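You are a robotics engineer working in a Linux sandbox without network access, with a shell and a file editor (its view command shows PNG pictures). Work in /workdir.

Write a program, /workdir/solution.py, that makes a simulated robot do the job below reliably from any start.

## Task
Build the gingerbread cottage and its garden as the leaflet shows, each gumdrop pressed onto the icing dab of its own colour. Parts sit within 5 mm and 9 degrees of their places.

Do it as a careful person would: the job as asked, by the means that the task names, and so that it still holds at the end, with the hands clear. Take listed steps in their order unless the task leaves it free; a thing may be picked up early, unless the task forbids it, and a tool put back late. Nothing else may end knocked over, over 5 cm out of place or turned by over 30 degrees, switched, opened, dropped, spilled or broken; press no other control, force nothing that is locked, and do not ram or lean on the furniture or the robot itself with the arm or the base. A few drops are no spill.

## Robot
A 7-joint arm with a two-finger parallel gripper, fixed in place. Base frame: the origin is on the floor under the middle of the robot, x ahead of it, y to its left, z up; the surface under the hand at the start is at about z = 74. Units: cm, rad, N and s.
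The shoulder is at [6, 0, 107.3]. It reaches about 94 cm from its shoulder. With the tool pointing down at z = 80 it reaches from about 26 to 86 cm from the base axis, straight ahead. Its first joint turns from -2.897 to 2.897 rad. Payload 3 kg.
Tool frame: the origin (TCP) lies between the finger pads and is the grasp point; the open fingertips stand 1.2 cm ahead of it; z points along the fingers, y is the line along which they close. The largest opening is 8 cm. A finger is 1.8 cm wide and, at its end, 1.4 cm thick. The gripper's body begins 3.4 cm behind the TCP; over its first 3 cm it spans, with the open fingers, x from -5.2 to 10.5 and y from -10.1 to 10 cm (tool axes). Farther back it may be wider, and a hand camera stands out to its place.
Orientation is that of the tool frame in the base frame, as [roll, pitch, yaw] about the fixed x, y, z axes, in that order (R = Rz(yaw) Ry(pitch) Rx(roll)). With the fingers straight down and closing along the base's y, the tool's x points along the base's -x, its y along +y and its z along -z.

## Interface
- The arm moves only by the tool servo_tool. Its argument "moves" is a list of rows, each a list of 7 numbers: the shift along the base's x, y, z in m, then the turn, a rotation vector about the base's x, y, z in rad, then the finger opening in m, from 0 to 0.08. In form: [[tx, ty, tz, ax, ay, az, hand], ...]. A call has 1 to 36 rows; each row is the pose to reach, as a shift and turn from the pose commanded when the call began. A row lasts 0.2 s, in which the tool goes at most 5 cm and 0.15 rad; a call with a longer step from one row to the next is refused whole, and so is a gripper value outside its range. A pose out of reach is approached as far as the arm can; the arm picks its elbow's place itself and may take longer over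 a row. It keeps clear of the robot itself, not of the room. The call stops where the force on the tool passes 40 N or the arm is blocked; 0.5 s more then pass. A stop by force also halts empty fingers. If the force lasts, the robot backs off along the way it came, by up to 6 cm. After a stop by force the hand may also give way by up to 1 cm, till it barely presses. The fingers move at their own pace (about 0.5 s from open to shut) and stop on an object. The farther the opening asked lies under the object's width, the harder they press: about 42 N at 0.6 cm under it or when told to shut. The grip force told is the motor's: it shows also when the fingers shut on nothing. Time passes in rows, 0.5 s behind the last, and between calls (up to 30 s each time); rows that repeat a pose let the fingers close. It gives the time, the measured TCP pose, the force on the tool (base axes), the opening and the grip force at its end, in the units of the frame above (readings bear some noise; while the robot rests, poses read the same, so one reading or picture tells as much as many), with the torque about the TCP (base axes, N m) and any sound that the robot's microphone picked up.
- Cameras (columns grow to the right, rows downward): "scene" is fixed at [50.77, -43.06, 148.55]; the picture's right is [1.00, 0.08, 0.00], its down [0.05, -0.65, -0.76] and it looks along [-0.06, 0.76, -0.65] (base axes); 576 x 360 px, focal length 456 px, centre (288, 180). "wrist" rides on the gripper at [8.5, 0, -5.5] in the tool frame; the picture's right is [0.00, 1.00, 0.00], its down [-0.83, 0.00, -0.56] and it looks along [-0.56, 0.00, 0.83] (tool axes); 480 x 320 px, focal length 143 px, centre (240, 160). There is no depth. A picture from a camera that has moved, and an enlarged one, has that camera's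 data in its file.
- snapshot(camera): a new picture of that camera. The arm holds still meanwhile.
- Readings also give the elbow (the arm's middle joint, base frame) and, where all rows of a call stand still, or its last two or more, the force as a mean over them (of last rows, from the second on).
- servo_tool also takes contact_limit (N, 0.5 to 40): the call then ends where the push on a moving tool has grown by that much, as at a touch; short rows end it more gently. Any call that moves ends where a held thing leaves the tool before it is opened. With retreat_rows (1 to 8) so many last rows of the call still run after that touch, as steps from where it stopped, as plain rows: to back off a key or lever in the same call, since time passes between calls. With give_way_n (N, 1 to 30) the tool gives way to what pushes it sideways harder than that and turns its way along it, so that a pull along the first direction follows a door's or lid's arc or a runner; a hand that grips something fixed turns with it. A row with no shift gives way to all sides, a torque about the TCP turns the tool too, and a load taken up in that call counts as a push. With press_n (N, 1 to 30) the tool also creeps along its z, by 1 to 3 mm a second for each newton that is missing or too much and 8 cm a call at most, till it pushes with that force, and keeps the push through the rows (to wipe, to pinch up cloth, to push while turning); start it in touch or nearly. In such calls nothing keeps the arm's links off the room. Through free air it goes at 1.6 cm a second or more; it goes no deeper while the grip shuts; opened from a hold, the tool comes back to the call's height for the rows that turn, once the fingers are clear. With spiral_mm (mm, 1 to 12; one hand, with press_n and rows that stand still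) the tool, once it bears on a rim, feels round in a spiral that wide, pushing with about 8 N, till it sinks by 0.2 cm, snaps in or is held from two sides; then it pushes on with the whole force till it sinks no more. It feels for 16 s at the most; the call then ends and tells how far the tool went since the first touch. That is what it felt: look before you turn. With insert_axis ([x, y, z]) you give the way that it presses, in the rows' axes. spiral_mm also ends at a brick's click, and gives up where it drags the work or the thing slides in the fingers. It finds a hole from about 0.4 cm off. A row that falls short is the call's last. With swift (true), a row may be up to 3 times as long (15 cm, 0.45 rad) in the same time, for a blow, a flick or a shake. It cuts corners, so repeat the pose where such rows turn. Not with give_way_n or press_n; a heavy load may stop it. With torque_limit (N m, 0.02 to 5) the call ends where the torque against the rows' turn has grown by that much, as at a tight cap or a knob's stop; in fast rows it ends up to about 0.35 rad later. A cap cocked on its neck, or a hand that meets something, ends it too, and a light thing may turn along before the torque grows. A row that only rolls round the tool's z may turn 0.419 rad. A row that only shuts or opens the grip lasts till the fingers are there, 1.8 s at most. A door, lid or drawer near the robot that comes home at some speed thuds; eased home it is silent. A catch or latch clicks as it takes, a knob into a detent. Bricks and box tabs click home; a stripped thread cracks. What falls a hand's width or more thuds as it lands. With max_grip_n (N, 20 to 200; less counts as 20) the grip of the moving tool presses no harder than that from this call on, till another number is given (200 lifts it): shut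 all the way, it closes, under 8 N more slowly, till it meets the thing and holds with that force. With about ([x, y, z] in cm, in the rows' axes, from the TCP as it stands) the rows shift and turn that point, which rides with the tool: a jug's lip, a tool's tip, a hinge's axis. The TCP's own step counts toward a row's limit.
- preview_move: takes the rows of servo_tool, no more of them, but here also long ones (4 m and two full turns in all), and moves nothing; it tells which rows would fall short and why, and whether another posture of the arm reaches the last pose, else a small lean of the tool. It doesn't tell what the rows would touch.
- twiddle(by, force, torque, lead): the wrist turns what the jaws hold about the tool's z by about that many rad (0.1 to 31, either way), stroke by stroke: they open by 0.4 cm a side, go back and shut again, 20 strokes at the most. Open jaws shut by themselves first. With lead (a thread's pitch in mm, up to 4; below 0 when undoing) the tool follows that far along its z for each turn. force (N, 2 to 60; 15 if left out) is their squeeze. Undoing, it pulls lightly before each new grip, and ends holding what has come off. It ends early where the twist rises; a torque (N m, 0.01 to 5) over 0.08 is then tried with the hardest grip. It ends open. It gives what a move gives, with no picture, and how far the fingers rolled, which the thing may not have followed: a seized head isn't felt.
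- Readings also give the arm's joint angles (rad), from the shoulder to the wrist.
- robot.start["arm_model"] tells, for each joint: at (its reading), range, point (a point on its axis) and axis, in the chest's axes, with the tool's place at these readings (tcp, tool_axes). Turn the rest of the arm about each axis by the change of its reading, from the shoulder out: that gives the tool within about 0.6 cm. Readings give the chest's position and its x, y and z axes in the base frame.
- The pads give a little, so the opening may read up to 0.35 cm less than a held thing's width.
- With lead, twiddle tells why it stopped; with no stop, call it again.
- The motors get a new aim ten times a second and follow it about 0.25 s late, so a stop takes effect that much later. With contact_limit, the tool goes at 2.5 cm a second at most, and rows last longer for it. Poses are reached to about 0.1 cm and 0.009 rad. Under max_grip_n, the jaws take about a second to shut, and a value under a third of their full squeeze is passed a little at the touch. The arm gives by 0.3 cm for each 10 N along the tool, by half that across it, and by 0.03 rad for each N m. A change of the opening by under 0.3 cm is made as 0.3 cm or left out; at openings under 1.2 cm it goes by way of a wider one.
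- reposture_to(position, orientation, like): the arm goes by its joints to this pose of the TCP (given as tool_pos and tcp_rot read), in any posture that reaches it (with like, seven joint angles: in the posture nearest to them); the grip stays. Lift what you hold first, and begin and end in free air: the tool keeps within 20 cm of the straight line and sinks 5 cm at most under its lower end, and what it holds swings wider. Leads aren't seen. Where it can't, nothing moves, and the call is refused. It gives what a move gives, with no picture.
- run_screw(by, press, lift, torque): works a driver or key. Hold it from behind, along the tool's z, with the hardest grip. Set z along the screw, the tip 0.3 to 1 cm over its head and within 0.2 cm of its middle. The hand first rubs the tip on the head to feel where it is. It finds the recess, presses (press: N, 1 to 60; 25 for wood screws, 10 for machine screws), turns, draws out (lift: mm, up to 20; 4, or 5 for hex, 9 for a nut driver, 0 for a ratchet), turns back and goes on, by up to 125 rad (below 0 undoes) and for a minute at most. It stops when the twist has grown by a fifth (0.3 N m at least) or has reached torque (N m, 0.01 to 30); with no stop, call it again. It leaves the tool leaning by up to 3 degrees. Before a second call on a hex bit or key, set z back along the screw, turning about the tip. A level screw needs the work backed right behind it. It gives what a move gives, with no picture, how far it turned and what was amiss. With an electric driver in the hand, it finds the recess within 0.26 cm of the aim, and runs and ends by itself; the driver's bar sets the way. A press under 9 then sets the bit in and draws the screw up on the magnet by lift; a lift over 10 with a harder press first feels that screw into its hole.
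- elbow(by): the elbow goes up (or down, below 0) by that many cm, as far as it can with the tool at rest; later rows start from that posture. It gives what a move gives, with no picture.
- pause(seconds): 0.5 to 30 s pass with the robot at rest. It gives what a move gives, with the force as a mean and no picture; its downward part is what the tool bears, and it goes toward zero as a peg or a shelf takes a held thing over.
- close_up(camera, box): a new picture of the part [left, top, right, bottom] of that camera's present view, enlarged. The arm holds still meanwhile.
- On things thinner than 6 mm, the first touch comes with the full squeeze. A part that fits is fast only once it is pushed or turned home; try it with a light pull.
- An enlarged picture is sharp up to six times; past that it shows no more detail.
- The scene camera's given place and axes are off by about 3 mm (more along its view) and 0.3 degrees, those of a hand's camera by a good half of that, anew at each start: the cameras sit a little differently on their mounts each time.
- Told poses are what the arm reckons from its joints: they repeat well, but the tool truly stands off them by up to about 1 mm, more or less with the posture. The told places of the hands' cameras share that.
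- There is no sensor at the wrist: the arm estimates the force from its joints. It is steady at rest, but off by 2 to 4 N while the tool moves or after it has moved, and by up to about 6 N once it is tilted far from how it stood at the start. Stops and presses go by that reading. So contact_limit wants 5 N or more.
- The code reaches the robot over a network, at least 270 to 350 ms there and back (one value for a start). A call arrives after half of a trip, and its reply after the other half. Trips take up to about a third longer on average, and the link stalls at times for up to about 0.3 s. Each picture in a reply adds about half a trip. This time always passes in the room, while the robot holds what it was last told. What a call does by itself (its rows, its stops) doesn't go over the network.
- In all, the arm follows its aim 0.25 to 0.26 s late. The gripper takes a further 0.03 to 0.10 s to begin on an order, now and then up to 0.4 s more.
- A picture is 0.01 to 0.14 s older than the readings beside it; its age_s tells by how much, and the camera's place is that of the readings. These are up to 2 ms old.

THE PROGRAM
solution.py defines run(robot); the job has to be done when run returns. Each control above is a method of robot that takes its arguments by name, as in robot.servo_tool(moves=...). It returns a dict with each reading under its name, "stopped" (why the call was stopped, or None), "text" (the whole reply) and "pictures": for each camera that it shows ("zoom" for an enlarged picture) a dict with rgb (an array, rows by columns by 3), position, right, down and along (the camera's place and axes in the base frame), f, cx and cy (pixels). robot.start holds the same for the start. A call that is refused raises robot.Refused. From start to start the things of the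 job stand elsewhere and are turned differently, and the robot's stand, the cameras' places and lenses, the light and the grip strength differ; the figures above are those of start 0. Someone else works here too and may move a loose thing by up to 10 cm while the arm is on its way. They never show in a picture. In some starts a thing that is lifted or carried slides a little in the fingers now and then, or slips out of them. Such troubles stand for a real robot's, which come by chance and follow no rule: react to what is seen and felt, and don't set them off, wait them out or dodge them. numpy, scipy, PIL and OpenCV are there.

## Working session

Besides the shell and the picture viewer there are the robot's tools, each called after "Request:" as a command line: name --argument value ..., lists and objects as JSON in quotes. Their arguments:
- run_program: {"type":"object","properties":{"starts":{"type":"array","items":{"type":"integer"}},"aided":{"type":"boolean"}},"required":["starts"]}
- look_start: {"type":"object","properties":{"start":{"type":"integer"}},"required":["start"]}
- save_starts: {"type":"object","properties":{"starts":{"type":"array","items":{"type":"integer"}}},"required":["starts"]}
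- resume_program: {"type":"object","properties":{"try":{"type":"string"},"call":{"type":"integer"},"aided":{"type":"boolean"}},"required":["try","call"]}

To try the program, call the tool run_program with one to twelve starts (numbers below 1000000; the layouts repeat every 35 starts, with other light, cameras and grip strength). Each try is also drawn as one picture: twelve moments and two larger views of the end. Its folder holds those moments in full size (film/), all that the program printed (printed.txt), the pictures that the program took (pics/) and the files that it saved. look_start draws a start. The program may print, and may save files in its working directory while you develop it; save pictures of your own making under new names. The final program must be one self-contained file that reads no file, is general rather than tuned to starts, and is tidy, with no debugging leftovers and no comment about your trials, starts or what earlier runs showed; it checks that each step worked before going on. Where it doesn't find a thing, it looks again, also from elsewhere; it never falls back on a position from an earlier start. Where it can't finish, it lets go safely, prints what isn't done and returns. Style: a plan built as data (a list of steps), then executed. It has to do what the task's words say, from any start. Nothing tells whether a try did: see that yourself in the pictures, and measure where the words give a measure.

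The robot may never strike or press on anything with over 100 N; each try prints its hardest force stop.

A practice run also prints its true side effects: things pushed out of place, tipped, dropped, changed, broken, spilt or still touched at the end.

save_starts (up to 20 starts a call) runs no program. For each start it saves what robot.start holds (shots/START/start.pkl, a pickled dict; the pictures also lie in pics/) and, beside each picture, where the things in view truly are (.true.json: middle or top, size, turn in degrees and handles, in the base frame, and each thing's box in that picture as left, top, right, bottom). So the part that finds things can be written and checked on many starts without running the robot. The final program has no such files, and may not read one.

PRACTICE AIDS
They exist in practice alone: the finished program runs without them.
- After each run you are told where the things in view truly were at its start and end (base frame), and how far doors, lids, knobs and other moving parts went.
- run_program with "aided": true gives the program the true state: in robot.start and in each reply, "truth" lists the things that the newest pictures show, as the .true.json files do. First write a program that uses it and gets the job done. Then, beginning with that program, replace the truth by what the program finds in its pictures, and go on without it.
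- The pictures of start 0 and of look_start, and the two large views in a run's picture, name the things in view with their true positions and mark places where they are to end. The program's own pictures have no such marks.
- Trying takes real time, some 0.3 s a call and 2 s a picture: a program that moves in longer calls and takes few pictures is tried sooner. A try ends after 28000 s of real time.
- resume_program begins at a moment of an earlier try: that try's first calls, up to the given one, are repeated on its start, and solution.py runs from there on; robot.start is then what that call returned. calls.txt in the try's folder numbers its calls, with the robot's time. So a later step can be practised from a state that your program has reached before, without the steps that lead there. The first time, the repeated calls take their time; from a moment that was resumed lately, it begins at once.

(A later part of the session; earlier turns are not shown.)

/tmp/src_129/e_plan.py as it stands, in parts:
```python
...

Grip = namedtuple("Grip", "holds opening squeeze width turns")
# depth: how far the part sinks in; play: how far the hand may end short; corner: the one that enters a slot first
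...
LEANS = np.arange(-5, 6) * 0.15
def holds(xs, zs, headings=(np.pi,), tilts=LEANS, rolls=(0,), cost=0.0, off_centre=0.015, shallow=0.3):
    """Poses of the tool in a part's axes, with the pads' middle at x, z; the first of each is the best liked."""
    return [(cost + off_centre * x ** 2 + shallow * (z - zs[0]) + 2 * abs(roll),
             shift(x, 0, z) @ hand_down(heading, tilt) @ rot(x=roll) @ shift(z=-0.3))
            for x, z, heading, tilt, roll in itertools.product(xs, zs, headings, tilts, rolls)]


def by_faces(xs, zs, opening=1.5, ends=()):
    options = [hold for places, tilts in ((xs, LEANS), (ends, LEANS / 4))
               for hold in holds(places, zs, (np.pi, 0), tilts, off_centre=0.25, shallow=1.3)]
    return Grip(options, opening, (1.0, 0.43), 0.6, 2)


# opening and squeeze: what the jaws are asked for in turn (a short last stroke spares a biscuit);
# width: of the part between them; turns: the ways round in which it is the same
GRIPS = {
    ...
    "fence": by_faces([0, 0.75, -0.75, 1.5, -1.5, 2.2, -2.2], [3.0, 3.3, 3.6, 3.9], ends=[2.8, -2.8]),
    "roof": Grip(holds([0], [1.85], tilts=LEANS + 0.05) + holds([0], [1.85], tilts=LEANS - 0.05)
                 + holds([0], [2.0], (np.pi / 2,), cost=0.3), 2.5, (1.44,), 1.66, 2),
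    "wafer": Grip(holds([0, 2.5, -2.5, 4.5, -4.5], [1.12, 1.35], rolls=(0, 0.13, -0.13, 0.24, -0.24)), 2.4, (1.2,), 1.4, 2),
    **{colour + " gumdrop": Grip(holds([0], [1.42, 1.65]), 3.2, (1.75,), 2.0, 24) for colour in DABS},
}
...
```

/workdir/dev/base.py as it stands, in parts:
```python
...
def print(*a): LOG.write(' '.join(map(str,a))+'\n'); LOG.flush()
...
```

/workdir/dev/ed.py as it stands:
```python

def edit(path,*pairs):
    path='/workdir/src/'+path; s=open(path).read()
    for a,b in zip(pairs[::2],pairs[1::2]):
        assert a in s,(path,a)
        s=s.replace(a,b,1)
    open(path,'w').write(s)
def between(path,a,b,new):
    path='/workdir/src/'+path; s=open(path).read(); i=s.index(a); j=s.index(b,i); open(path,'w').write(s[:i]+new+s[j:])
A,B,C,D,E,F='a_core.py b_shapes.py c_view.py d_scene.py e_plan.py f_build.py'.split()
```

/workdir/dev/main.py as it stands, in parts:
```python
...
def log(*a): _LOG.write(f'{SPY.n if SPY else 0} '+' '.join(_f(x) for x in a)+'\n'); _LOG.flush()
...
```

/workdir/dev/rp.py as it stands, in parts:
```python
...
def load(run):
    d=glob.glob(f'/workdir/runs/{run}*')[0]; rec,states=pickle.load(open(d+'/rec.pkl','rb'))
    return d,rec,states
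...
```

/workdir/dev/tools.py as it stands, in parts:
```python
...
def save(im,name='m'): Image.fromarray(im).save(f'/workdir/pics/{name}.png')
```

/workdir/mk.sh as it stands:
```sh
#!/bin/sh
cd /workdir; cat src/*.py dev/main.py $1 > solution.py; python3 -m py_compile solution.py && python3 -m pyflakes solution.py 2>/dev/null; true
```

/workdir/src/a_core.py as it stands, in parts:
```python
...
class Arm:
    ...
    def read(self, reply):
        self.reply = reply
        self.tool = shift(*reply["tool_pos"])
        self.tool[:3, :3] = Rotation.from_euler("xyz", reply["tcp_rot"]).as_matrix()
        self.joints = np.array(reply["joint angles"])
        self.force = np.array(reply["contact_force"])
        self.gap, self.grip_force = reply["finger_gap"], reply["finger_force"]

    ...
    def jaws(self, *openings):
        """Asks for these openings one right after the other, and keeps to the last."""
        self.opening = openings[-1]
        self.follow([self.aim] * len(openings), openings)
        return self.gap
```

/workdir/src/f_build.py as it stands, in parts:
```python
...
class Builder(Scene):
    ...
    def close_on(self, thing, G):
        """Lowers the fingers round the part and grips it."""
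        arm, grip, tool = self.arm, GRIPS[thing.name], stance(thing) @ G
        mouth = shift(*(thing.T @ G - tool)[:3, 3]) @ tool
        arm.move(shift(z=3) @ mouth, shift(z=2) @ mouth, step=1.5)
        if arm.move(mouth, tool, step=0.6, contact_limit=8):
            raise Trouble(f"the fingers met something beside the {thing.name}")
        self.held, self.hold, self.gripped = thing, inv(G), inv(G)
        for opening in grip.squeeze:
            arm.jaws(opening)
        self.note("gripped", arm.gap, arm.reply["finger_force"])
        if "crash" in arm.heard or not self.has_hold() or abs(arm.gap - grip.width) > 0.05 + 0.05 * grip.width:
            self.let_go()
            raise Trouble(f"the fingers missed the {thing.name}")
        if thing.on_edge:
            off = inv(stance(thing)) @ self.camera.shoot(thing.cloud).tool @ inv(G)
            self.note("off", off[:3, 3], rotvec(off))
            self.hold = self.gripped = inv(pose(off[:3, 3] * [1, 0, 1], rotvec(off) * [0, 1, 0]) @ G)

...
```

```bash
cd /workdir && sed -n 148,153p src/b_shapes.py; awk '$1>=178 && $1<=196' runs/114_start179/log.txt; python3 - <<'EOF'
import pickle,numpy as np
rec,_=pickle.load(open('runs/114_start179/rec.pkl','rb'))
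for n in range(184,196):
    k,kw,r=rec[n]
    print(n,k,len(kw.get('moves',[])),{a:b for a,b in kw.items() if a not in('moves','box')},kw.get('moves',[[0]*7])[-1][6],r.get('clock'),r.get('tool_pos'),r.get('contact_force'),r.get('finger_gap'),r.get('finger_force'),r.get('stopped'))
    for t in r.get('truth',[]):
        if 'roof' in t['name']: print('     ',{a:b for a,b in t.items() if a!='box'})
print(rec[192][2]['text'][:900])
EOF
```

```text
    "pointed tree": plate("fir", notch(0, 0, 3.6)[3:] + [(1.4, 0)] + BOUGHS + [(0, 8.6)]),
    "fence": plate("biscuit", [(3, 0), (3, 3.4), (2.25, 4.2), (1.5, 3.4), (0.75, 4.2), (0, 3.4)]),
    "roof": Shape([block("biscuit", -4.15, 4.15, -6.4, 6.4, 0, 0.6)]
                  + [block("pink", -0.83, 0.83, y - 0.83, y + 0.83, 0.6, 2.0) for y in (-4, 0, 4)]),
    "wafer": Shape([Prism("wafer", circle(0.7), -6, 6, shift(z=0.7) @ rot(y=np.pi / 2))]),
    "big rack": Shape([block("dark", -6.45, 6.45, -8.0, 8.0, 0, 2.0)]),
179 untwist 3.0 [0.801 0.684 0.618 1.641 -0.593 0.679 -2.8] [1.329 0.52 -0.004 1.641 -0.01 0.674 -3.138]
183 refit roof 0.0 [0.0 0.004 0.0] [0.0 0.0 -0.0]
183 trouble the roof has been moved
186 spot roof 0.66 [-3.667 -8.5 0.014]
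186 refit roof 0.911 [-0.029 0.047 0.045] [-0.007 -0.011 0.004]
186 choose roof 0.24 [-0.117 0.0 2.126] 0.389 0.921
189 refit roof 0.988 [0.028 -0.029 0.034] [-0.003 -0.007 0.0]
189 refit roof 0.942 [-0.007 0.005 -0.006] [-0.001 0.001 0.0]
192 SOUND heard: crash
192 STOP stopped in row 1: the force on the tool passed its limit at 450 N (the readings are from after the s [-2.0, 0.3, 4.7]
192 gripped 1.92 3.9
194 trouble the fingers missed the roof
196 END clock 424.7
184 servo_tool 2 {} 0.025 398.3 [25.7, 77.72, 81.54] [-1.9, 1.7, 0.3] 2.47 0.0 None
      {'name': 'gingerbread roof panel', 'centre': [52.1, 39.2, 83.9], 'size': [8.3, 12.8, 2.0], 'yaw': -42.0, 'tilt': 40, 'foot_top_z': [80.5, 87.3]}
      {'name': 'gingerbread roof panel', 'centre': [21.9, 69.2, 75.0], 'size': [8.3, 12.8, 2.0], 'yaw': -52.0, 'tilt': 0, 'foot_top_z': [74.0, 76.0]}
185 servo_tool 32 {} 0.025 405.7 [24.1, 71.85, 98.68] [-0.5, 0.4, -0.7] 2.47 0.0 None
      {'name': 'gingerbread roof panel', 'centre': [52.1, 39.2, 83.9], 'size': [8.3, 12.8, 2.0], 'yaw': -42.0, 'tilt': 40, 'foot_top_z': [80.5, 87.3]}
      {'name': 'gingerbread roof panel', 'centre': [21.9, 69.2, 75.0], 'size': [8.3, 12.8, 2.0], 'yaw': -52.0, 'tilt': 0, 'foot_top_z': [74.0, 76.0]}
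186 close_up 0 {'camera': 'wrist'} 0 None None None None None None
      {'name': 'gingerbread roof panel', 'centre': [52.1, 39.2, 83.9], 'size': [8.3, 12.8, 2.0], 'yaw': -42.0, 'tilt': 40, 'foot_top_z': [80.5, 87.3]}
      {'name': 'gingerbread roof panel', 'centre': [21.9, 69.2, 75.0], 'size': [8.3, 12.8, 2.0], 'yaw': -52.0, 'tilt': 0, 'foot_top_z': [74.0, 76.0]}
187 servo_tool 1 {} 0.025 407.6 [24.11, 71.85, 98.67] [-0.5, 0.4, -0.6] 2.47 0.1 None
      {'name': 'gingerbread roof panel', 'centre': [52.1, 39.2, 83.9], 'size': [8.3, 12.8, 2.0], 'yaw': -42.0, 'tilt': 40, 'foot_top_z': [80.5, 87.3]}
      {'name': 'gingerbread roof panel', 'centre': [21.9, 69.2, 75.0], 'size': [8.3, 12.8, 2.0], 'yaw': -52.0, 'tilt': 0, 'foot_top_z': [74.0, 76.0]}
188 servo_tool 19 {} 0.025 412.2 [21.86, 69.3, 79.65] [-0.1, -1.0, 1.2] 2.47 0.1 None
      {'name': 'gingerbread roof panel', 'centre': [52.1, 39.2, 83.9], 'size': [8.3, 12.8, 2.0], 'yaw': -42.0, 'tilt': 40, 'foot_top_z': [80.5, 87.3]}
      {'name': 'gingerbread roof panel', 'centre': [21.9, 69.2, 75.0], 'size': [8.3, 12.8, 2.0], 'yaw': -52.0, 'tilt': 0, 'foot_top_z': [74.0, 76.0]}
189 close_up 0 {'camera': 'wrist'} 0 None None None None None None
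      {'name': 'gingerbread roof panel', 'centre': [52.1, 39.2, 83.9], 'size': [8.3, 12.8, 2.0], 'yaw': -42.0, 'tilt': 40, 'foot_top_z': [80.5, 87.3]}
      {'name': 'gingerbread roof panel', 'centre': [21.9, 69.2, 75.0], 'size': [8.3, 12.8, 2.0], 'yaw': -52.0, 'tilt': 0, 'foot_top_z': [74.0, 76.0]}
190 servo_tool 2 {} 0.025 414.0 [21.83, 69.28, 78.14] [0.4, -1.0, 2.1] 2.47 0.1 None
      {'name': 'gingerbread roof panel', 'centre': [52.1, 39.2, 83.9], 'size': [8.3, 12.8, 2.0], 'yaw': -42.0, 'tilt': 40, 'foot_top_z': [80.5, 87.3]}
      {'name': 'gingerbread roof panel', 'centre': [21.9, 69.2, 75.0], 'size': [8.3, 12.8, 2.0], 'yaw': -52.0, 'tilt': 0, 'foot_top_z': [74.0, 76.0]}
191 servo_tool 5 {'contact_limit': 8} 0.025 415.9 [21.85, 69.31, 76.16] [-0.4, 0.0, 1.5] 2.47 0.7 None
      {'name': 'gingerbread roof panel', 'centre': [52.1, 39.2, 83.9], 'size': [8.3, 12.8, 2.0], 'yaw': -42.0, 'tilt': 40, 'foot_top_z': [80.5, 87.3]}
      {'name': 'gingerbread roof panel', 'centre': [21.9, 69.2, 75.0], 'size': [8.3, 12.8, 2.0], 'yaw': -52.0, 'tilt': 0, 'foot_top_z': [74.0, 76.0]}
192 servo_tool 1 {} 0.0144 417.1 [21.72, 69.84, 77.21] [-2.0, 0.3, 4.7] 1.92 3.9 stopped in row 1: the force on the tool passed its limit at 450 N (the readings are from after the stop); the commanded pose is now the measured one
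      {'name': 'gingerbread roof panel', 'centre': [52.1, 39.2, 83.9], 'size': [8.3, 12.8, 2.0], 'yaw': -42.0, 'tilt': 40, 'foot_top_z': [80.5, 87.3]}
      {'name': 'gingerbread roof panel', 'centre': [-59.7, -2096.6, -5999.0], 'size': [8.3, 12.8, 2.0], 'yaw': -52.0, 'tilt': 0, 'foot_top_z': [-6000.0, -5998.0]}
193 servo_tool 1 {} 0.025 418.1 [21.71, 69.82, 77.16] [-2.9, 0.0, 10.8] 2.47 0.1 None
      {'name': 'gingerbread roof panel', 'centre': [52.1, 39.2, 83.9], 'size': [8.3, 12.8, 2.0], 'yaw': -42.0, 'tilt': 40, 'foot_top_z': [80.5, 87.3]}
      {'name': 'gingerbread roof panel', 'centre': [-59.7, -2096.6, -5999.0], 'size': [8.3, 12.8, 2.0], 'yaw': -52.0, 'tilt': 0, 'foot_top_z': [-6000.0, -5998.0]}
194 servo_tool 4 {} 0.025 419.8 [21.87, 69.45, 80.45] [0.0, -1.5, -0.6] 2.5 0.1 None
      {'name': 'gingerbread roof panel', 'centre': [52.1, 39.2, 83.9], 'size': [8.3, 12.8, 2.0], 'yaw': -42.0, 'tilt': 40, 'foot_top_z': [80.5, 87.3]}
      {'name': 'gingerbread roof panel', 'centre': [-59.7, -2096.6, -5999.0], 'size': [8.3, 12.8, 2.0], 'yaw': -52.0, 'tilt': 0, 'foot_top_z': [-6000.0, -5998.0]}
195 servo_tool 2 {} 0.025 421.1 [21.92, 69.41, 82.4] [0.0, -0.9, -0.6] 2.5 0.0 None
      {'name': 'gingerbread roof panel', 'centre': [52.1, 39.2, 83.9], 'size': [8.3, 12.8, 2.0], 'yaw': -42.0, 'tilt': 40, 'foot_top_z': [80.5, 87.3]}
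      {'name': 'gingerbread roof panel', 'centre': [-59.7, -2096.6, -5999.0], 'size': [8.3, 12.8, 2.0], 'yaw': -52.0, 'tilt': 0, 'foot_top_z': [-6000.0, -5998.0]}
clock: 417.1
tool_pos: [21.72, 69.84, 77.21]
tcp_rot: [-3.131, -0.389, -0.904]
contact_force: [-2.0, 0.3, 4.7]
mean force: [-0.82, -0.23, 5.18]
ft_torque: [-0.07, 0.04, -0.13]
finger_gap: 1.92
finger_force: 3.9
joint angles: [1.656, 1.154, -0.396, 1.07, 0.082, 1.227, -0.84]
elbow: [6.53, 32.09, 113.09]
joints allow a turn about the tool's z of: [3.142, -2.967]
chest position: [-0.02, -0.02, 107.3]
chest axes: [[1.0, 0.0, 0.0001], [0.0, 1.0, 0.0003], [-0.0001, -0.0003, 1.0]]
heard: crash
stops so far: 1, the hardest at 450 N
stopped in row 1: the force on the tool passed its limit at 450 N (the readings are from after the stop); the commanded pose is now the measured one
```

```bash
cd /workdir && grep -n -A22 "^def hand_boxes" src/*.py; grep -n -A10 "^def pads" src/*.py; cat dev/mkres.py; python3 - <<'EOF'
import pickle,glob,numpy as np
for d in sorted(glob.glob('runs/114*')+glob.glob('runs/103*')):
    rec,_=pickle.load(open(d+'/rec.pkl','rb')); s=''
    for n,(k,kw,r) in enumerate(rec):
        if k=='servo_tool' and len(kw['moves'])==1 and abs(kw['moves'][0][6]-.0144)<1e-5:
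            p=rec[n-1][2]; e=p['tcp_rot']
            from scipy.spatial.transform import Rotation as R
            M=R.from_euler('xyz',e).as_matrix(); lean=np.arccos(-M[2,2])
            s+=f" | z{p['tool_pos'][2]} lean {lean:.2f} tip {p['tool_pos'][2]-1.2*np.cos(lean)-.9*np.sin(lean):.2f} f{p['finger_force']} fz{p['contact_force'][2]}>{r['contact_force'][2]}"
    if s: print(d[-3:],s)
EOF
```

```text
src/b_shapes.py:164:def hand_boxes(gap):
src/b_shapes.py-165-    """The hand as boxes (x0, x1, y0, y1, z0, z1) in the tool's frame: fingers first."""
src/b_shapes.py-166-    finger = [(0.9, 0, 1.4, -0.7, 1.2), (1.0, 0.7, 1.8, -1.3, -0.7), (1.0, 1.0, 2.2, -1.9, -1.3), (1.1, 1.1, 2.6, -3.4, -1.9)]
src/b_shapes.py-167-    boxes = [(-x, x, *sorted((side * (gap / 2 + a), side * (gap / 2 + b))), z0, z1)
src/b_shapes.py-168-             for x, a, b, z0, z1 in finger for side in (-1, 1)]
src/b_shapes.py-169-    return np.array(boxes + [(-2.0, 2.0, -10.1, 10.1, -6.0, -3.4), (-3.0, 3.0, -10.3, 10.3, -11, -6.0),
src/b_shapes.py-170-                             (-5.3, -2.0, -2.5, 2.5, -7.0, -3.4), (6.8, 10.7, -1.6, 1.6, -9.5, -4.6),
src/b_shapes.py-171-                             (2.0, 7.0, -1.0, 1.0, -9.5, -6.5), (-6.0, 6.0, -6.0, 6.0, -28, -10.5)])
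src/b_shapes.py-172-
src/b_shapes.py-173-
src/b_shapes.py-174-def pads(gap):
src/b_shapes.py-175-    """The two dark finger pads in the tool's frame."""
src/b_shapes.py-176-    outline = [(-0.9, -0.6), (0.9, -0.6), (0.9, 0.88), (0.58, 1.2), (-0.58, 1.2), (-0.9, 0.88)]
src/b_shapes.py-177-    return Shape([Prism("dark", outline, low, low + 0.95, rot(x=np.pi / 2)) for low in (gap / 2, -gap / 2 - 0.95)], pitch=0.15)
src/b_shapes.py:174:def pads(gap):
src/b_shapes.py-175-    """The two dark finger pads in the tool's frame."""
src/b_shapes.py-176-    outline = [(-0.9, -0.6), (0.9, -0.6), (0.9, 0.88), (0.58, 1.2), (-0.58, 1.2), (-0.9, 0.88)]
src/b_shapes.py-177-    return Shape([Prism("dark", outline, low, low + 0.95, rot(x=np.pi / 2)) for low in (gap / 2, -gap / 2 - 0.95)], pitch=0.15)
"""mkres.py RUN N [STEPS]: solution.py that resumes the plan at the step that began at call N"""
import sys,pickle,base64,glob,os
d=glob.glob(f'/workdir/runs/{sys.argv[1]}*')[0]; n=int(sys.argv[2]); steps=int(sys.argv[3]) if len(sys.argv)>3 else 99
rec,states=pickle.load(open(d+'/rec.pkl','rb'))
assert n in states,sorted(states)
last=[x for x in rec[:n+1] if x[0]!='close_up' and 'joint angles' in x[2]][-1][2]
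last={k:v for k,v in last.items() if k not in('truth','pictures')}
start={k:v for k,v in rec[0][2].items() if k!='truth'}
blob=base64.b64encode(pickle.dumps((start,last,states[n]))).decode()
open('/tmp/x_resume.py','w').write(f'''
def _run(robot):
    import base64
    start,last,state=pickle.loads(base64.b64decode("{blob}"))
    start['pictures']['wrist']['rgb']=np.zeros((320,480,3),np.uint8)
    robot.start=start; robot.rec[0]=('start',{{}},robot.slim(start))
    b=Builder(robot)
    idx,things,b.camera.white,b.camera.amend,aim,b.arm.opening=state
    for t,(nm_,c,l) in zip(b.things,things):
        t.carrier=None if c is None else b.things[c]; t.local=l; t.step=next((s for s in PLAN if s.part==t.name and np.linalg.norm((s.goal-l)[:3,3])<1),None) if t.carrier is b.board else None
    b.arm.read(last); b.arm.aim=aim
    try:
        for step in PLAN[idx:idx+{steps}]: b.do(step)
    except Trouble as t: print('Stopped',t)
    b.withdraw()
''')
os.system('/workdir/mk.sh /tmp/x_resume.py')
print(open(d+'/calls.txt').read().split('\n')[n-2:n+2])
168  | z76.0 lean 0.35 tip 74.57 f0.0 fz-0.7>-0.5 | z76.06 lean 0.40 tip 74.60 f0.1 fz-0.8>-0.8
169  | z76.17 lean 0.35 tip 74.73 f0.0 fz0.6>0.7 | z76.37 lean 0.34 tip 74.94 f0.1 fz-1.5>0.7
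170  | z76.16 lean 0.34 tip 74.73 f0.0 fz-0.2>-0.2 | z76.28 lean 0.00 tip 75.08 f0.3 fz-1.3>-1.4 | z76.21 lean 0.35 tip 74.78 f0.1 fz-3.3>-3.2
171  | z76.17 lean 0.35 tip 74.73 f0.0 fz2.0>2.3 | z76.13 lean 0.51 tip 74.64 f0.0 fz-0.6>-0.9
172  | z76.09 lean 0.34 tip 74.66 f0.1 fz2.1>2.1 | z76.18 lean 0.35 tip 74.74 f0.1 fz0.3>0.2
173  | z76.14 lean 0.35 tip 74.70 f0.0 fz1.1>1.1 | z76.18 lean 0.34 tip 74.75 f0.2 fz1.2>1.2
174  | z76.12 lean 0.35 tip 74.68 f0.0 fz-1.5>0.2 | z76.19 lean 0.34 tip 74.76 f0.0 fz-1.9>-1.9
175  | z76.06 lean 0.34 tip 74.63 f0.0 fz0.3>0.1 | z76.09 lean 0.35 tip 74.65 f0.1 fz-0.3>0.1
176  | z76.14 lean 0.35 tip 74.71 f0.1 fz2.6>2.1 | z76.26 lean 0.25 tip 74.88 f0.2 fz2.2>2.3
177  | z76.1 lean 0.34 tip 74.67 f0.0 fz1.1>1.4 | z76.21 lean 0.35 tip 74.78 f0.1 fz1.1>1.1
178  | z76.1 lean 0.35 tip 74.67 f0.0 fz-0.2>-0.2 | z91.69 lean 0.35 tip 90.26 f6.2 fz-0.1>-0.2 | z76.18 lean 0.35 tip 74.74 f0.0 fz-1.0>-0.9
179  | z76.1 lean 0.35 tip 74.66 f0.0 fz0.8>1.1 | z76.16 lean 0.39 tip 74.71 f0.7 fz1.5>4.7
180  | z76.1 lean 0.35 tip 74.67 f0.0 fz0.4>0.5 | z76.14 lean 0.35 tip 74.70 f0.0 fz-2.1>-2.0Traceback (most recent call last):
  File "<stdin>", line 6, in <module>
KeyError: 'tcp_rot'
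```

```bash
cd /workdir && cat > solution.py <<'EOF'
def run(robot):
    def go(*v,dz=0):
        r=robot.servo_tool(moves=[[0,0,dz/100,0,0,0,o/100] for o in v])
        print(v,r['finger_gap'],r['finger_force'],r['contact_force'],r['tool_pos'],r['clock'],'CRASH' if 'crash' in r['text'] else '')
    robot.close_up(camera='wrist',box=[160,150,320,290])
    go(2.5); go(2.1); go(2.5); go(1.9); go(1.9,1.9,1.9)
    robot.close_up(camera='wrist',box=[160,150,320,290])
    go(2.5); go(1.44,1.53); go(1.53,1.53,1.53); go(2.5); go(1.44,1.53); go(2.5); go(1.44); go(2.5); go(1.44)
EOF
sed -n 188,194p runs/114_start179/calls.txt
```

```text
188 412.2 s servo_tool
189 412.6 s close_up
190 414.0 s servo_tool
191 415.9 s servo_tool
192 417.1 s servo_tool
193 418.1 s servo_tool
194 419.8 s servo_tool
```

Request:
resume_program --try "114_start179" --call 191 --aided true

```text
start 179: the program ran to its end; ended at 436 s after 16 calls; force stops 0; side effects: gb roof1 is still touched; picture: runs/132_start179/film.png
truly, at the start (base frame, cm): iced cake board middle [50.1, 36.3, 75.1], turned -42.0 degrees; gingerbread side wall middle [38.7, 62.1, 78.2], turned 64.0 degrees; doorway gable middle [31.8, 65.5, 79.7], turned 64.0 degrees; gingerbread roof panel middle [22.6, 48.0, 75.0], turned 160.0 degrees; gingerbread fence middle [71.4, 26.8, 76.9], turned 53.0 degrees; gingerbread side wall middle [42.1, 60.5, 78.2], turned 64.0 degrees; window gable middle [35.2, 63.8, 79.7], turned 64.0 degrees; gingerbread roof panel middle [25.5, 77.7, 75.0], turned -52.0 degrees; gingerbread fence middle [74.3, 24.6, 76.9], turned 53.0 degrees; forked tree half middle [82.9, 18.0, 78.8], turned 53.0 degrees; pointed tree half middle [80.0, 20.2, 79.1], turned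 53.0 degrees; red gingerbread door middle [77.2, 22.4, 77.3], turned 53.0 degrees; wafer roll middle [62.1, 1.1, 74.7], turned -13.0 degrees; red gumdrop middle [67.6, 14.8, 75.5], turned 154.0 degrees; yellow gumdrop middle [74.2, 6.9, 75.0], turned 21.0 degrees; green gumdrop middle [77.9, 1.0, 75.0], turned -113.0 degrees
truly, at the end (base frame, cm): iced cake board middle [50.1, 36.3, 75.1], turned -42.0 degrees; doorway gable middle [45.9, 38.4, 80.9], turned -42.0 degrees; gingerbread roof panel middle [52.1, 39.2, 83.9], turned -42.0 degrees; gingerbread fence middle [71.4, 26.8, 76.9], turned 53.0 degrees; gingerbread side wall middle [46.1, 44.8, 78.4], turned -132.0 degrees; window gable middle [52.4, 45.5, 80.9], turned -42.0 degrees; gingerbread roof panel middle [21.9, 69.2, 75.0], turned -52.0 degrees; gingerbread fence middle [74.3, 24.6, 76.9], turned 53.0 degrees; forked tree half middle [82.9, 18.0, 78.8], turned 53.0 degrees; pointed tree half middle [80.0, 20.2, 79.1], turned 53.0 degrees; red gingerbread door middle [43.3, 37.8, 77.6], turned -132.0 degrees; wafer roll middle [62.1, 1.1, 74.7], turned -13.0 degrees; red gumdrop middle [67.6, 14.8, 75.5], turned 154.0 degrees; yellow gumdrop middle [74.2, 6.9, 75.0], turned 21.0 degrees; green gumdrop middle [77.9, 1.0, 75.0], turned -113.0 degrees; purple gumdrop middle [46.5, 15.7, 75.0], turned 116.0 degrees
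(2.5,) 2.47 0.1 [-0.3, 0.1, 1.4] [21.85, 69.31, 76.15] 417.4 
(2.1,) 2.06 0.0 [0.6, -1.3, 0.4] [21.86, 69.3, 76.2] 419.0 
(2.5,) 2.47 0.1 [0.6, -1.3, 0.3] [21.86, 69.3, 76.2] 420.5 
(1.9,) 1.87 0.1 [0.6, -1.3, 0.3] [21.86, 69.3, 76.2] 421.8 
(1.9, 1.9, 1.9) 1.87 0.1 [0.6, -1.3, 0.4] [21.86, 69.3, 76.2] 423.2 
(2.5,) 2.47 0.1 [0.6, -1.3, 0.3] [21.86, 69.3, 76.2] 424.9 
(1.44, 1.53) 1.66 8.0 [0.6, -1.4, 0.3] [21.86, 69.3, 76.2] 426.6 
(1.53, 1.53, 1.53) 1.66 8.2 [0.6, -1.3, 0.7] [21.86, 69.3, 76.2] 428.0 
(2.5,) 2.47 0.1 [0.6, -1.3, 0.3] [21.86, 69.3, 76.2] 429.3 
(1.44, 1.53) 1.66 8.1 [0.5, -1.4, 0.3] [21.86, 69.3, 76.2] 430.8 
(2.5,) 2.47 0.1 [0.6, -1.3, 0.3] [21.86, 69.3, 76.2] 432.1 
(1.44,) 1.66 8.2 [0.5, -1.4, 0.3] [21.86, 69.3, 76.19] 433.2 
(2.5,) 2.47 0.2 [0.6, -1.4, 0.3] [21.86, 69.3, 76.2] 434.4 
(1.44,) 1.66 8.4 [0.7, -1.2, 0.4] [21.86, 69.3, 76.19] 435.5
```

```bash
cd /workdir && ls runs/132_start179/pics | head -20; python3 - <<'EOF'
import glob
from PIL import Image
fs=sorted(glob.glob('/workdir/runs/132_start179/pics/*zoom*.png'))
ims=[Image.open(f).convert('RGB') for f in fs][-2:]
ims=[i.resize((600,int(600*i.height/i.width))) for i in ims]
M=Image.new('RGB',(1200,ims[0].height))
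for k,i in enumerate(ims): M.paste(i,(600*k,0))
M.save('/workdir/pics/m.png')
EOF
cat > solution.py <<'EOF'
def run(robot):
    def go(*v,dz=0):
        r=robot.servo_tool(moves=[[0,0,dz/100,0,0,0,o/100] for o in v])
        print(v,r['finger_gap'],r['finger_force'],r['contact_force'],r['tool_pos'],r['clock'],'CRASH' if 'crash' in r['text'] else '')
    go(1.44,1.53); go(1.53,1.53,1.53)
EOF
```

```text
230_zoom.json
230_zoom.png
236_zoom.json
236_zoom.png
```

View /workdir/pics/m.png

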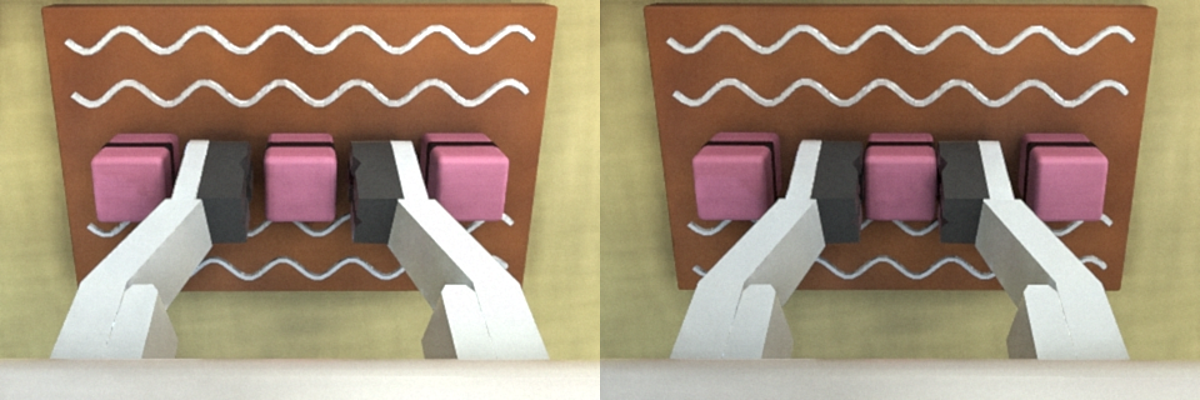

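Request:
resume_program --try "114_start179" --call 191 --aided true

```text
start 179: the program ran to its end; ended at 419 s after 2 calls; force stops 1, the hardest at 450 N; side effects: gb roof1 broken; bit~0/0 is still touched; picture: runs/133_start179/film.png
truly, at the start (base frame, cm): iced cake board middle [50.1, 36.3, 75.1], turned -42.0 degrees; gingerbread side wall middle [38.7, 62.1, 78.2], turned 64.0 degrees; doorway gable middle [31.8, 65.5, 79.7], turned 64.0 degrees; gingerbread roof panel middle [22.6, 48.0, 75.0], turned 160.0 degrees; gingerbread fence middle [71.4, 26.8, 76.9], turned 53.0 degrees; gingerbread side wall middle [42.1, 60.5, 78.2], turned 64.0 degrees; window gable middle [35.2, 63.8, 79.7], turned 64.0 degrees; gingerbread roof panel middle [25.5, 77.7, 75.0], turned -52.0 degrees; gingerbread fence middle [74.3, 24.6, 76.9], turned 53.0 degrees; forked tree half middle [82.9, 18.0, 78.8], turned 53.0 degrees; pointed tree half middle [80.0, 20.2, 79.1], turned 53.0 degrees; red gingerbread door middle [77.2, 22.4, 77.3], turned 53.0 degrees; wafer roll middle [62.1, 1.1, 74.7], turned -13.0 degrees; red gumdrop middle [67.6, 14.8, 75.5], turned 154.0 degrees; yellow gumdrop middle [74.2, 6.9, 75.0], turned 21.0 degrees; green gumdrop middle [77.9, 1.0, 75.0], turned -113.0 degrees
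truly, at the end (base frame, cm): iced cake board middle [50.1, 36.3, 75.1], turned -42.0 degrees; doorway gable middle [45.9, 38.4, 80.9], turned -42.0 degrees; gingerbread roof panel middle [52.1, 39.2, 83.9], turned -42.0 degrees; gingerbread fence middle [71.4, 26.8, 76.9], turned 53.0 degrees; gingerbread side wall middle [46.1, 44.8, 78.4], turned -132.0 degrees; window gable middle [52.4, 45.5, 80.9], turned -42.0 degrees; gingerbread roof panel middle [-59.7, -2096.6, -5999.0], turned -52.0 degrees; gingerbread fence middle [74.3, 24.6, 76.9], turned 53.0 degrees; forked tree half middle [82.9, 18.0, 78.8], turned 53.0 degrees; pointed tree half middle [80.0, 20.2, 79.1], turned 53.0 degrees; red gingerbread door middle [43.3, 37.8, 77.6], turned -132.0 degrees; wafer roll middle [62.1, 1.1, 74.7], turned -13.0 degrees; red gumdrop middle [67.6, 14.8, 75.5], turned 154.0 degrees; yellow gumdrop middle [74.2, 6.9, 75.0], turned 21.0 degrees; green gumdrop middle [77.9, 1.0, 75.0], turned -113.0 degrees; purple gumdrop middle [46.5, 15.7, 75.0], turned 116.0 degrees
(1.44, 1.53) 1.92 3.7 [-2.0, 0.3, 4.7] [21.72, 69.82, 77.22] 417.1 CRASH
(1.53, 1.53, 1.53) 1.58 0.2 [-2.1, 1.2, 10.1] [21.76, 69.82, 77.17] 418.7
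```

```bash
cd /workdir && sed -i '$d' solution.py && echo "    go(2.5); go(1.44,1.53); go(1.53,1.53,1.53)" >> solution.py
```

```text
(no output)
```

Request:
resume_program --try "114_start179" --call 191 --aided true

```text
start 179: the program ran to its end; ended at 420 s after 3 calls; force stops 0; side effects: gb roof1 is still touched; picture: runs/134_start179/film.png
truly, at the start (base frame, cm): iced cake board middle [50.1, 36.3, 75.1], turned -42.0 degrees; gingerbread side wall middle [38.7, 62.1, 78.2], turned 64.0 degrees; doorway gable middle [31.8, 65.5, 79.7], turned 64.0 degrees; gingerbread roof panel middle [22.6, 48.0, 75.0], turned 160.0 degrees; gingerbread fence middle [71.4, 26.8, 76.9], turned 53.0 degrees; gingerbread side wall middle [42.1, 60.5, 78.2], turned 64.0 degrees; window gable middle [35.2, 63.8, 79.7], turned 64.0 degrees; gingerbread roof panel middle [25.5, 77.7, 75.0], turned -52.0 degrees; gingerbread fence middle [74.3, 24.6, 76.9], turned 53.0 degrees; forked tree half middle [82.9, 18.0, 78.8], turned 53.0 degrees; pointed tree half middle [80.0, 20.2, 79.1], turned 53.0 degrees; red gingerbread door middle [77.2, 22.4, 77.3], turned 53.0 degrees; wafer roll middle [62.1, 1.1, 74.7], turned -13.0 degrees; red gumdrop middle [67.6, 14.8, 75.5], turned 154.0 degrees; yellow gumdrop middle [74.2, 6.9, 75.0], turned 21.0 degrees; green gumdrop middle [77.9, 1.0, 75.0], turned -113.0 degrees
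truly, at the end (base frame, cm): iced cake board middle [50.1, 36.3, 75.1], turned -42.0 degrees; doorway gable middle [45.9, 38.4, 80.9], turned -42.0 degrees; gingerbread roof panel middle [52.1, 39.2, 83.9], turned -42.0 degrees; gingerbread fence middle [71.4, 26.8, 76.9], turned 53.0 degrees; gingerbread side wall middle [46.1, 44.8, 78.4], turned -132.0 degrees; window gable middle [52.4, 45.5, 80.9], turned -42.0 degrees; gingerbread roof panel middle [21.9, 69.2, 75.0], turned -52.0 degrees; gingerbread fence middle [74.3, 24.6, 76.9], turned 53.0 degrees; forked tree half middle [82.9, 18.0, 78.8], turned 53.0 degrees; pointed tree half middle [80.0, 20.2, 79.1], turned 53.0 degrees; red gingerbread door middle [43.3, 37.8, 77.6], turned -132.0 degrees; wafer roll middle [62.1, 1.1, 74.7], turned -13.0 degrees; red gumdrop middle [67.6, 14.8, 75.5], turned 154.0 degrees; yellow gumdrop middle [74.2, 6.9, 75.0], turned 21.0 degrees; green gumdrop middle [77.9, 1.0, 75.0], turned -113.0 degrees; purple gumdrop middle [46.5, 15.7, 75.0], turned 116.0 degrees
(2.5,) 2.47 0.6 [-0.3, 0.1, 1.3] [21.85, 69.31, 76.15] 416.9 
(1.44, 1.53) 1.66 7.5 [0.4, -0.3, 0.3] [21.86, 69.28, 76.18] 418.6 
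(1.53, 1.53, 1.53) 1.66 7.9 [0.5, -0.3, 0.2] [21.86, 69.28, 76.18] 420.1
```

```bash
cd /workdir && sed -i '$d' solution.py && echo "    go(2.05); go(1.44,1.53); go(1.53,1.53,1.53)" >> solution.py
```

```text
(no output)
```

Request:
resume_program --try "114_start179" --call 191 --aided true

```text
start 179: the program ran to its end; ended at 420 s after 3 calls; force stops 1, the hardest at 450 N; side effects: gb roof1 broken; bit~0/0 is still touched; picture: runs/135_start179/film.png
truly, at the start (base frame, cm): iced cake board middle [50.1, 36.3, 75.1], turned -42.0 degrees; gingerbread side wall middle [38.7, 62.1, 78.2], turned 64.0 degrees; doorway gable middle [31.8, 65.5, 79.7], turned 64.0 degrees; gingerbread roof panel middle [22.6, 48.0, 75.0], turned 160.0 degrees; gingerbread fence middle [71.4, 26.8, 76.9], turned 53.0 degrees; gingerbread side wall middle [42.1, 60.5, 78.2], turned 64.0 degrees; window gable middle [35.2, 63.8, 79.7], turned 64.0 degrees; gingerbread roof panel middle [25.5, 77.7, 75.0], turned -52.0 degrees; gingerbread fence middle [74.3, 24.6, 76.9], turned 53.0 degrees; forked tree half middle [82.9, 18.0, 78.8], turned 53.0 degrees; pointed tree half middle [80.0, 20.2, 79.1], turned 53.0 degrees; red gingerbread door middle [77.2, 22.4, 77.3], turned 53.0 degrees; wafer roll middle [62.1, 1.1, 74.7], turned -13.0 degrees; red gumdrop middle [67.6, 14.8, 75.5], turned 154.0 degrees; yellow gumdrop middle [74.2, 6.9, 75.0], turned 21.0 degrees; green gumdrop middle [77.9, 1.0, 75.0], turned -113.0 degrees
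truly, at the end (base frame, cm): iced cake board middle [50.1, 36.3, 75.1], turned -42.0 degrees; doorway gable middle [45.9, 38.4, 80.9], turned -42.0 degrees; gingerbread roof panel middle [52.1, 39.2, 83.9], turned -42.0 degrees; gingerbread fence middle [71.4, 26.8, 76.9], turned 53.0 degrees; gingerbread side wall middle [46.1, 44.8, 78.4], turned -132.0 degrees; window gable middle [52.4, 45.5, 80.9], turned -42.0 degrees; gingerbread roof panel middle [-59.7, -2096.6, -5999.0], turned -52.0 degrees; gingerbread fence middle [74.3, 24.6, 76.9], turned 53.0 degrees; forked tree half middle [82.9, 18.0, 78.8], turned 53.0 degrees; pointed tree half middle [80.0, 20.2, 79.1], turned 53.0 degrees; red gingerbread door middle [43.3, 37.8, 77.6], turned -132.0 degrees; wafer roll middle [62.1, 1.1, 74.7], turned -13.0 degrees; red gumdrop middle [67.6, 14.8, 75.5], turned 154.0 degrees; yellow gumdrop middle [74.2, 6.9, 75.0], turned 21.0 degrees; green gumdrop middle [77.9, 1.0, 75.0], turned -113.0 degrees; purple gumdrop middle [46.5, 15.7, 75.0], turned 116.0 degrees
(2.05,) 2.35 2.1 [-2.0, 0.1, 5.5] [21.72, 69.82, 77.19] 417.1 CRASH
(1.44, 1.53) 1.46 0.0 [-3.1, 0.6, 10.9] [21.76, 69.77, 77.14] 418.5 
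(1.53, 1.53, 1.53) 1.46 0.0 [-3.0, 0.6, 10.9] [21.76, 69.77, 77.14] 420.0
```

```bash
cd /workdir && python3 - <<'EOF'
import pickle,glob,numpy as np,collections
from scipy.spatial.transform import Rotation as R
sl=collections.defaultdict(list); tr=collections.defaultdict(list)
for d in sorted(sum((glob.glob(f'runs/{r}*') for r in ('114','103','083','077','068','050')),[])):
    cur=None; last=None
    for l in open(d+'/log.txt'):
        if '=== STEP' in l: cur=l.split('STEP')[1].split('clock')[0].strip().split()[-1]; last=None
        if ' gripped ' in l: last=None
        if ' slid ' in l:
            v=round(float(l.split()[3]),1)
            if v!=last and v: sl[cur].append(v)
            last=v
        if 'slipped' in l and 'trouble' in l: tr[cur].append(d[5:])
for k in sl: print(k,sorted(sl[k]))
print(dict(tr))
rows=[]
for d in sorted(glob.glob('runs/114*')+glob.glob('runs/103*')+glob.glob('runs/077*')):
    rec,_=pickle.load(open(d+'/rec.pkl','rb'))
    for n,(k,kw,r) in enumerate(rec):
        if k=='servo_tool' and len(kw['moves'])==1 and abs(kw['moves'][0][6]-.0144)<1e-5 and 'contact_limit' in rec[n-1][1] and rec[n-1][2]['tool_pos'][2]<77:
            p=rec[n-1][2]; q=rec[n-2][2]; M=R.from_euler('xyz',p['tcp_rot']).as_matrix(); lean=np.arccos(-M[2,2])
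            rows.append((round(p['tool_pos'][2]-1.2*np.cos(lean)-.9*np.sin(lean),2),d[-3:],round(lean,2),p['finger_force'],round(p['contact_force'][2]-q['contact_force'][2],1),round(q['tool_pos'][2]-p['tool_pos'][2],2),round(r['tool_pos'][2]-p['tool_pos'][2],2)))
for r in sorted(rows)[:26]: print(*r)
EOF
```

```text
gumdrop [0.2, 0.2, 0.2, 0.2, 0.2]
roof [0.1, 0.1, 0.1, 0.1, 0.2, 0.2, 0.2, 0.3, 0.4, 0.7, 0.8, 1.0, 1.0]
tree [0.2, 0.5, 0.6, 0.7, 0.7, 0.8]
wafer [0.2]
{'wall': ['050_start133'], 'fence': ['077_start142'], 'roof': ['077_start143'], 'tree': ['103_start175']}
74.57 168 0.35 0.0 -1.1 2.04 0.01
74.6 144 0.41 0.1 2.1 1.99 0.0
74.6 168 0.4 0.1 0.1 2.04 0.02
74.61 189 0.35 0.0 0.3 2.05 0.02
74.62 142 0.35 0.0 0.6 2.01 0.01
74.63 175 0.34 0.0 -0.1 2.05 0.01
74.64 143 0.34 0.1 -0.4 2.02 0.01
74.64 145 0.35 0.1 1.0 2.03 0.02
74.64 171 0.51 0.0 -0.9 2.03 0.0
74.65 175 0.35 0.1 -2.4 2.01 0.01
74.66 148 0.35 0.0 -1.6 2.03 0.0
74.66 172 0.34 0.1 0.6 2.01 0.02
74.66 179 0.35 0.0 0.5 1.97 0.01
74.67 142 0.35 0.0 -0.3 2.0 0.01
74.67 144 0.36 0.0 -0.6 1.97 -0.04
74.67 177 0.34 0.0 0.2 1.99 0.02
74.67 178 0.35 0.0 0.1 2.0 0.0
74.67 180 0.35 0.0 -0.1 2.09 0.01
74.67 186 0.35 0.1 -2.5 2.05 0.01
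74.68 145 0.35 0.0 1.8 2.05 0.02
74.68 174 0.35 0.0 -1.0 2.02 0.02
74.7 173 0.35 0.0 -1.7 1.99 0.01
74.7 180 0.35 0.0 -1.6 1.99 0.01
74.7 188 0.35 0.1 -0.5 2.02 0.0
74.71 147 0.35 0.1 -0.1 2.09 0.05
74.71 176 0.35 0.1 0.7 1.95 -0.04
```

```bash
cd /workdir && cat > solution.py <<'EOF'
def run(robot):
    def go(*v,dz=0):
        r=robot.servo_tool(moves=[[0,0,dz/100,0,0,0,o/100] for o in v])
        return f"{r['tool_pos'][2]}:{r['finger_force']}/{r['contact_force'][2]}"+('CRASH' if 'crash' in r['text'] else '')+(f"(g{r['finger_gap']})" if abs(r['finger_gap']-v[-1])>.04 else '')
    go(2.5); go(2.5,dz=.8)
    for o,n in ((2.1,9),(2.5,8),(2.8,6)):
        go(o); go(o,dz=-.1); print(o,*[go(o,o,dz=-.1) for k in range(n)]); go(o,dz=.1*n+.1)
EOF
```

```text
(no output)
```

Request:
resume_program --try "114_start179" --call 191 --aided true

```text
start 179: the program ran to its end; ended at 458 s after 34 calls; force stops 0; side effects: none; picture: runs/136_start179/film.png
truly, at the start (base frame, cm): iced cake board middle [50.1, 36.3, 75.1], turned -42.0 degrees; gingerbread side wall middle [38.7, 62.1, 78.2], turned 64.0 degrees; doorway gable middle [31.8, 65.5, 79.7], turned 64.0 degrees; gingerbread roof panel middle [22.6, 48.0, 75.0], turned 160.0 degrees; gingerbread fence middle [71.4, 26.8, 76.9], turned 53.0 degrees; gingerbread side wall middle [42.1, 60.5, 78.2], turned 64.0 degrees; window gable middle [35.2, 63.8, 79.7], turned 64.0 degrees; gingerbread roof panel middle [25.5, 77.7, 75.0], turned -52.0 degrees; gingerbread fence middle [74.3, 24.6, 76.9], turned 53.0 degrees; forked tree half middle [82.9, 18.0, 78.8], turned 53.0 degrees; pointed tree half middle [80.0, 20.2, 79.1], turned 53.0 degrees; red gingerbread door middle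 [77.2, 22.4, 77.3], turned 53.0 degrees; wafer roll middle [62.1, 1.1, 74.7], turned -13.0 degrees; red gumdrop middle [67.6, 14.8, 75.5], turned 154.0 degrees; yellow gumdrop middle [74.2, 6.9, 75.0], turned 21.0 degrees; green gumdrop middle [77.9, 1.0, 75.0], turned -113.0 degrees
truly, at the end (base frame, cm): iced cake board middle [50.1, 36.3, 75.1], turned -42.0 degrees; doorway gable middle [45.9, 38.4, 80.9], turned -42.0 degrees; gingerbread roof panel middle [52.1, 39.2, 83.9], turned -42.0 degrees; gingerbread fence middle [71.4, 26.8, 76.9], turned 53.0 degrees; gingerbread side wall middle [46.1, 44.8, 78.4], turned -132.0 degrees; window gable middle [52.4, 45.5, 80.9], turned -42.0 degrees; gingerbread roof panel middle [21.9, 69.2, 75.0], turned -52.0 degrees; gingerbread fence middle [74.3, 24.6, 76.9], turned 53.0 degrees; forked tree half middle [82.9, 18.0, 78.8], turned 53.0 degrees; pointed tree half middle [80.0, 20.2, 79.1], turned 53.0 degrees; red gingerbread door middle [43.3, 37.8, 77.6], turned -132.0 degrees; wafer roll middle [62.1, 1.1, 74.7], turned -13.0 degrees; red gumdrop middle [67.6, 14.8, 75.5], turned 154.0 degrees; yellow gumdrop middle [74.2, 6.9, 75.0], turned 21.0 degrees; green gumdrop middle [77.9, 1.0, 75.0], turned -113.0 degrees; purple gumdrop middle [46.5, 15.7, 75.0], turned 116.0 degrees
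2.1 76.73:0.1/0.3(g2.06) 76.63:0.1/0.3(g2.06) 76.54:0.0/0.5(g2.06) 76.45:0.1/0.7(g2.06) 76.36:0.2/0.6(g2.06) 76.25:0.0/-0.1(g2.06) 76.15:0.0/-0.7(g2.06) 76.13:0.0/1.5(g2.06) 76.13:0.0/4.4(g2.04)
2.5 76.73:0.0/0.1 76.61:0.0/0.3 76.51:0.0/0.2 76.42:0.0/0.2 76.32:0.1/0.2 76.23:0.0/0.2 76.15:0.0/0.2 76.13:0.1/2.5
2.8 76.73:0.0/-0.1(g2.76) 76.63:0.1/0.3(g2.76) 76.51:0.0/0.8(g2.76) 76.44:0.1/1.1(g2.76) 76.35:0.0/0.8(g2.76) 76.23:0.1/0.7(g2.76)
```

```bash
cd /workdir && cat > /tmp/e.py <<'EOF'
import sys; sys.path.insert(0,'dev')
from ed import *
edit(E,'Grip = namedtuple("Grip", "holds opening squeeze width turns")','Grip = namedtuple("Grip", "holds opening strokes width turns")',
'''    return Grip(options, opening, (1.0, 0.43), 0.6, 2)
''','''    return Grip(options, opening, [(1.0,), (0.42, 0.49)], 0.6, 2)


def by_sweet():
    """Holds on a roof panel's middle sweet, as deep as they can be with the fingertips 2 mm off the panel."""
    return [hold for heading, tilts, cost in ((np.pi, np.r_[LEANS - 0.05, LEANS + 0.05], 0.0), (np.pi / 2, LEANS, 0.3))
            for tilt in tilts for hold in holds([0], [0.8 + 0.9 * (np.cos(tilt) + abs(np.sin(tilt)))], [heading], [tilt], cost=cost)]
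''',
'''# opening and squeeze: what the jaws are asked for in turn (a short last stroke spares a biscuit);
''','''# strokes: what the jaws are asked for in turn, from the opening on (a short last stroke, eased at once, spares a biscuit);
''',
'''    "roof": Grip(holds([0], [1.85], tilts=LEANS + 0.05) + holds([0], [1.85], tilts=LEANS - 0.05)
                 + holds([0], [2.0], (np.pi / 2,), cost=0.3), 2.5, (1.44,), 1.66, 2),''','''    "roof": Grip(by_sweet(), 2.5, [(1.44,)], 1.66, 2),''',
'2.4, (1.2,), 1.4, 2)','2.4, [(1.2,)], 1.4, 2)','3.2, (1.75,), 2.0, 24)','3.2, [(1.75,)], 2.0, 24)')
edit(F,'''        for opening in grip.squeeze:
            arm.jaws(opening)''','''        for stroke in grip.strokes:
            arm.jaws(*stroke)''')
EOF
python3 /tmp/e.py; ./mk.sh; python3 - <<'EOF'
import pickle,glob,numpy as np
for d in sorted(sum((glob.glob(f'/workdir/runs/{r}*') for r in ('114','103','083','077','068','050','045','042')),[])):
    try: rec,_=pickle.load(open(d+'/rec.pkl','rb'))
    except Exception: continue
    L=open(d+'/log.txt').read().split('\n'); cur=None; steps={}
    for l in L:
        if '=== STEP' in l: cur=l.split('STEP')[1].split('clock')[0].strip()
        if ' gripped ' in l: g=int(l.split()[0]); gf=l.split()[3]
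        if 'STOP' in l and 'left' in l or 'slipped' in l and 'trouble' in l or 'SOUND' in l and 'thud' in l:
            n=int(l.split()[0]); k,kw,r=rec[n]
            print(d[-12:],cur,'| grip',g,gf,'| at',n,k,len(kw.get('moves',[])),r.get('tool_pos'),'gz',rec[g][2]['tool_pos'],l[len(str(n)):][:120])
EOF
```

```text
042_start122 fence | grip 399 5.2 | at 400 servo_tool 4 [69.76, 34.12, 82.46] gz [69.77, 34.17, 79.04]  STOP stopped in row 4: the held thing left the tool; the commanded pose is now the measured one [1.6, 1.1, -2.7]
042_start122 fence | grip 399 5.2 | at 400 servo_tool 4 [69.76, 34.12, 82.46] gz [69.77, 34.17, 79.04]  trouble the fence has slipped out of the fingers
045_start132 wall | grip 26 4.5 | at 28 servo_tool 15 [51.95, 43.84, 87.3] gz [32.43, 53.79, 81.79]  STOP stopped in row 13: the held thing left the tool; the commanded pose is now the measured one [-0.3, -0.2, 0.0]
050_start133 wall | grip 57 8.7 | at 58 servo_tool 4 [44.59, 69.99, 84.94] gz [44.57, 70.0, 81.36]  trouble the wall has slipped out of the fingers
050_start133 wall | grip 57 8.7 | at 59 servo_tool 2 [44.55, 70.0, 84.9] gz [44.57, 70.0, 81.36]  STOP stopped in row 1: the held thing left the tool; the commanded pose is now the measured one [-1.1, -0.6, -2.9]
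077_start142 fence | grip 317 4.5 | at 319 servo_tool 4 [70.35, 32.67, 82.3] gz [70.32, 32.62, 78.76]  STOP stopped in row 4: the held thing left the tool; the commanded pose is now the measured one [-0.4, 0.2, -0.3]
077_start142 fence | grip 317 4.5 | at 319 servo_tool 4 [70.35, 32.67, 82.3] gz [70.32, 32.62, 78.76]  trouble the fence has slipped out of the fingers
077_start143 roof | grip 224 12.3 | at 225 servo_tool 4 [19.62, 74.3, 79.55] gz [19.6, 74.32, 76.08]  STOP stopped in row 4: the held thing left the tool; the commanded pose is now the measured one [-1.3, 0.8, -0.8]
077_start143 roof | grip 224 12.3 | at 225 servo_tool 4 [19.62, 74.3, 79.55] gz [19.6, 74.32, 76.08]  trouble the roof has slipped out of the fingers
077_start143 fence | grip 406 7.8 | at 409 servo_tool 36 [68.27, 26.87, 87.49] gz [74.86, 25.84, 78.8]  STOP stopped in row 17: the held thing left the tool; the commanded pose is now the measured one [0.1, 1.1, -0.5]
083_start157 window gable | grip 59 8.4 | at 89 servo_tool 1 [32.03, 68.72, 83.78] gz [32.9, 65.06, 81.37]  STOP stopped in row 1: the held thing left the tool; the commanded pose is now the measured one [0.1, 0.0, 1.8]
103_start170 roof | grip 169 11.6 | at 171 servo_tool 23 [8.45, 54.99, 87.97] gz [8.41, 55.02, 76.17]  STOP stopped in row 4: the held thing left the tool; the commanded pose is now the measured one [-0.8, -2.3, -1.5]
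103_start175 pointed tree | grip 309 7.6 | at 311 servo_tool 4 [77.98, 25.72, 86.85] gz [78.03, 25.74, 83.36]  STOP stopped in row 4: the held thing left the tool; the commanded pose is now the measured one [0.9, 1.0, -0.4]
103_start175 pointed tree | grip 309 7.6 | at 311 servo_tool 4 [77.98, 25.72, 86.85] gz [78.03, 25.74, 83.36]  trouble the pointed tree has slipped out of the fingersTraceback (most recent call last):
  File "<stdin>", line 11, in <module>
IndexError: list index out of range
```

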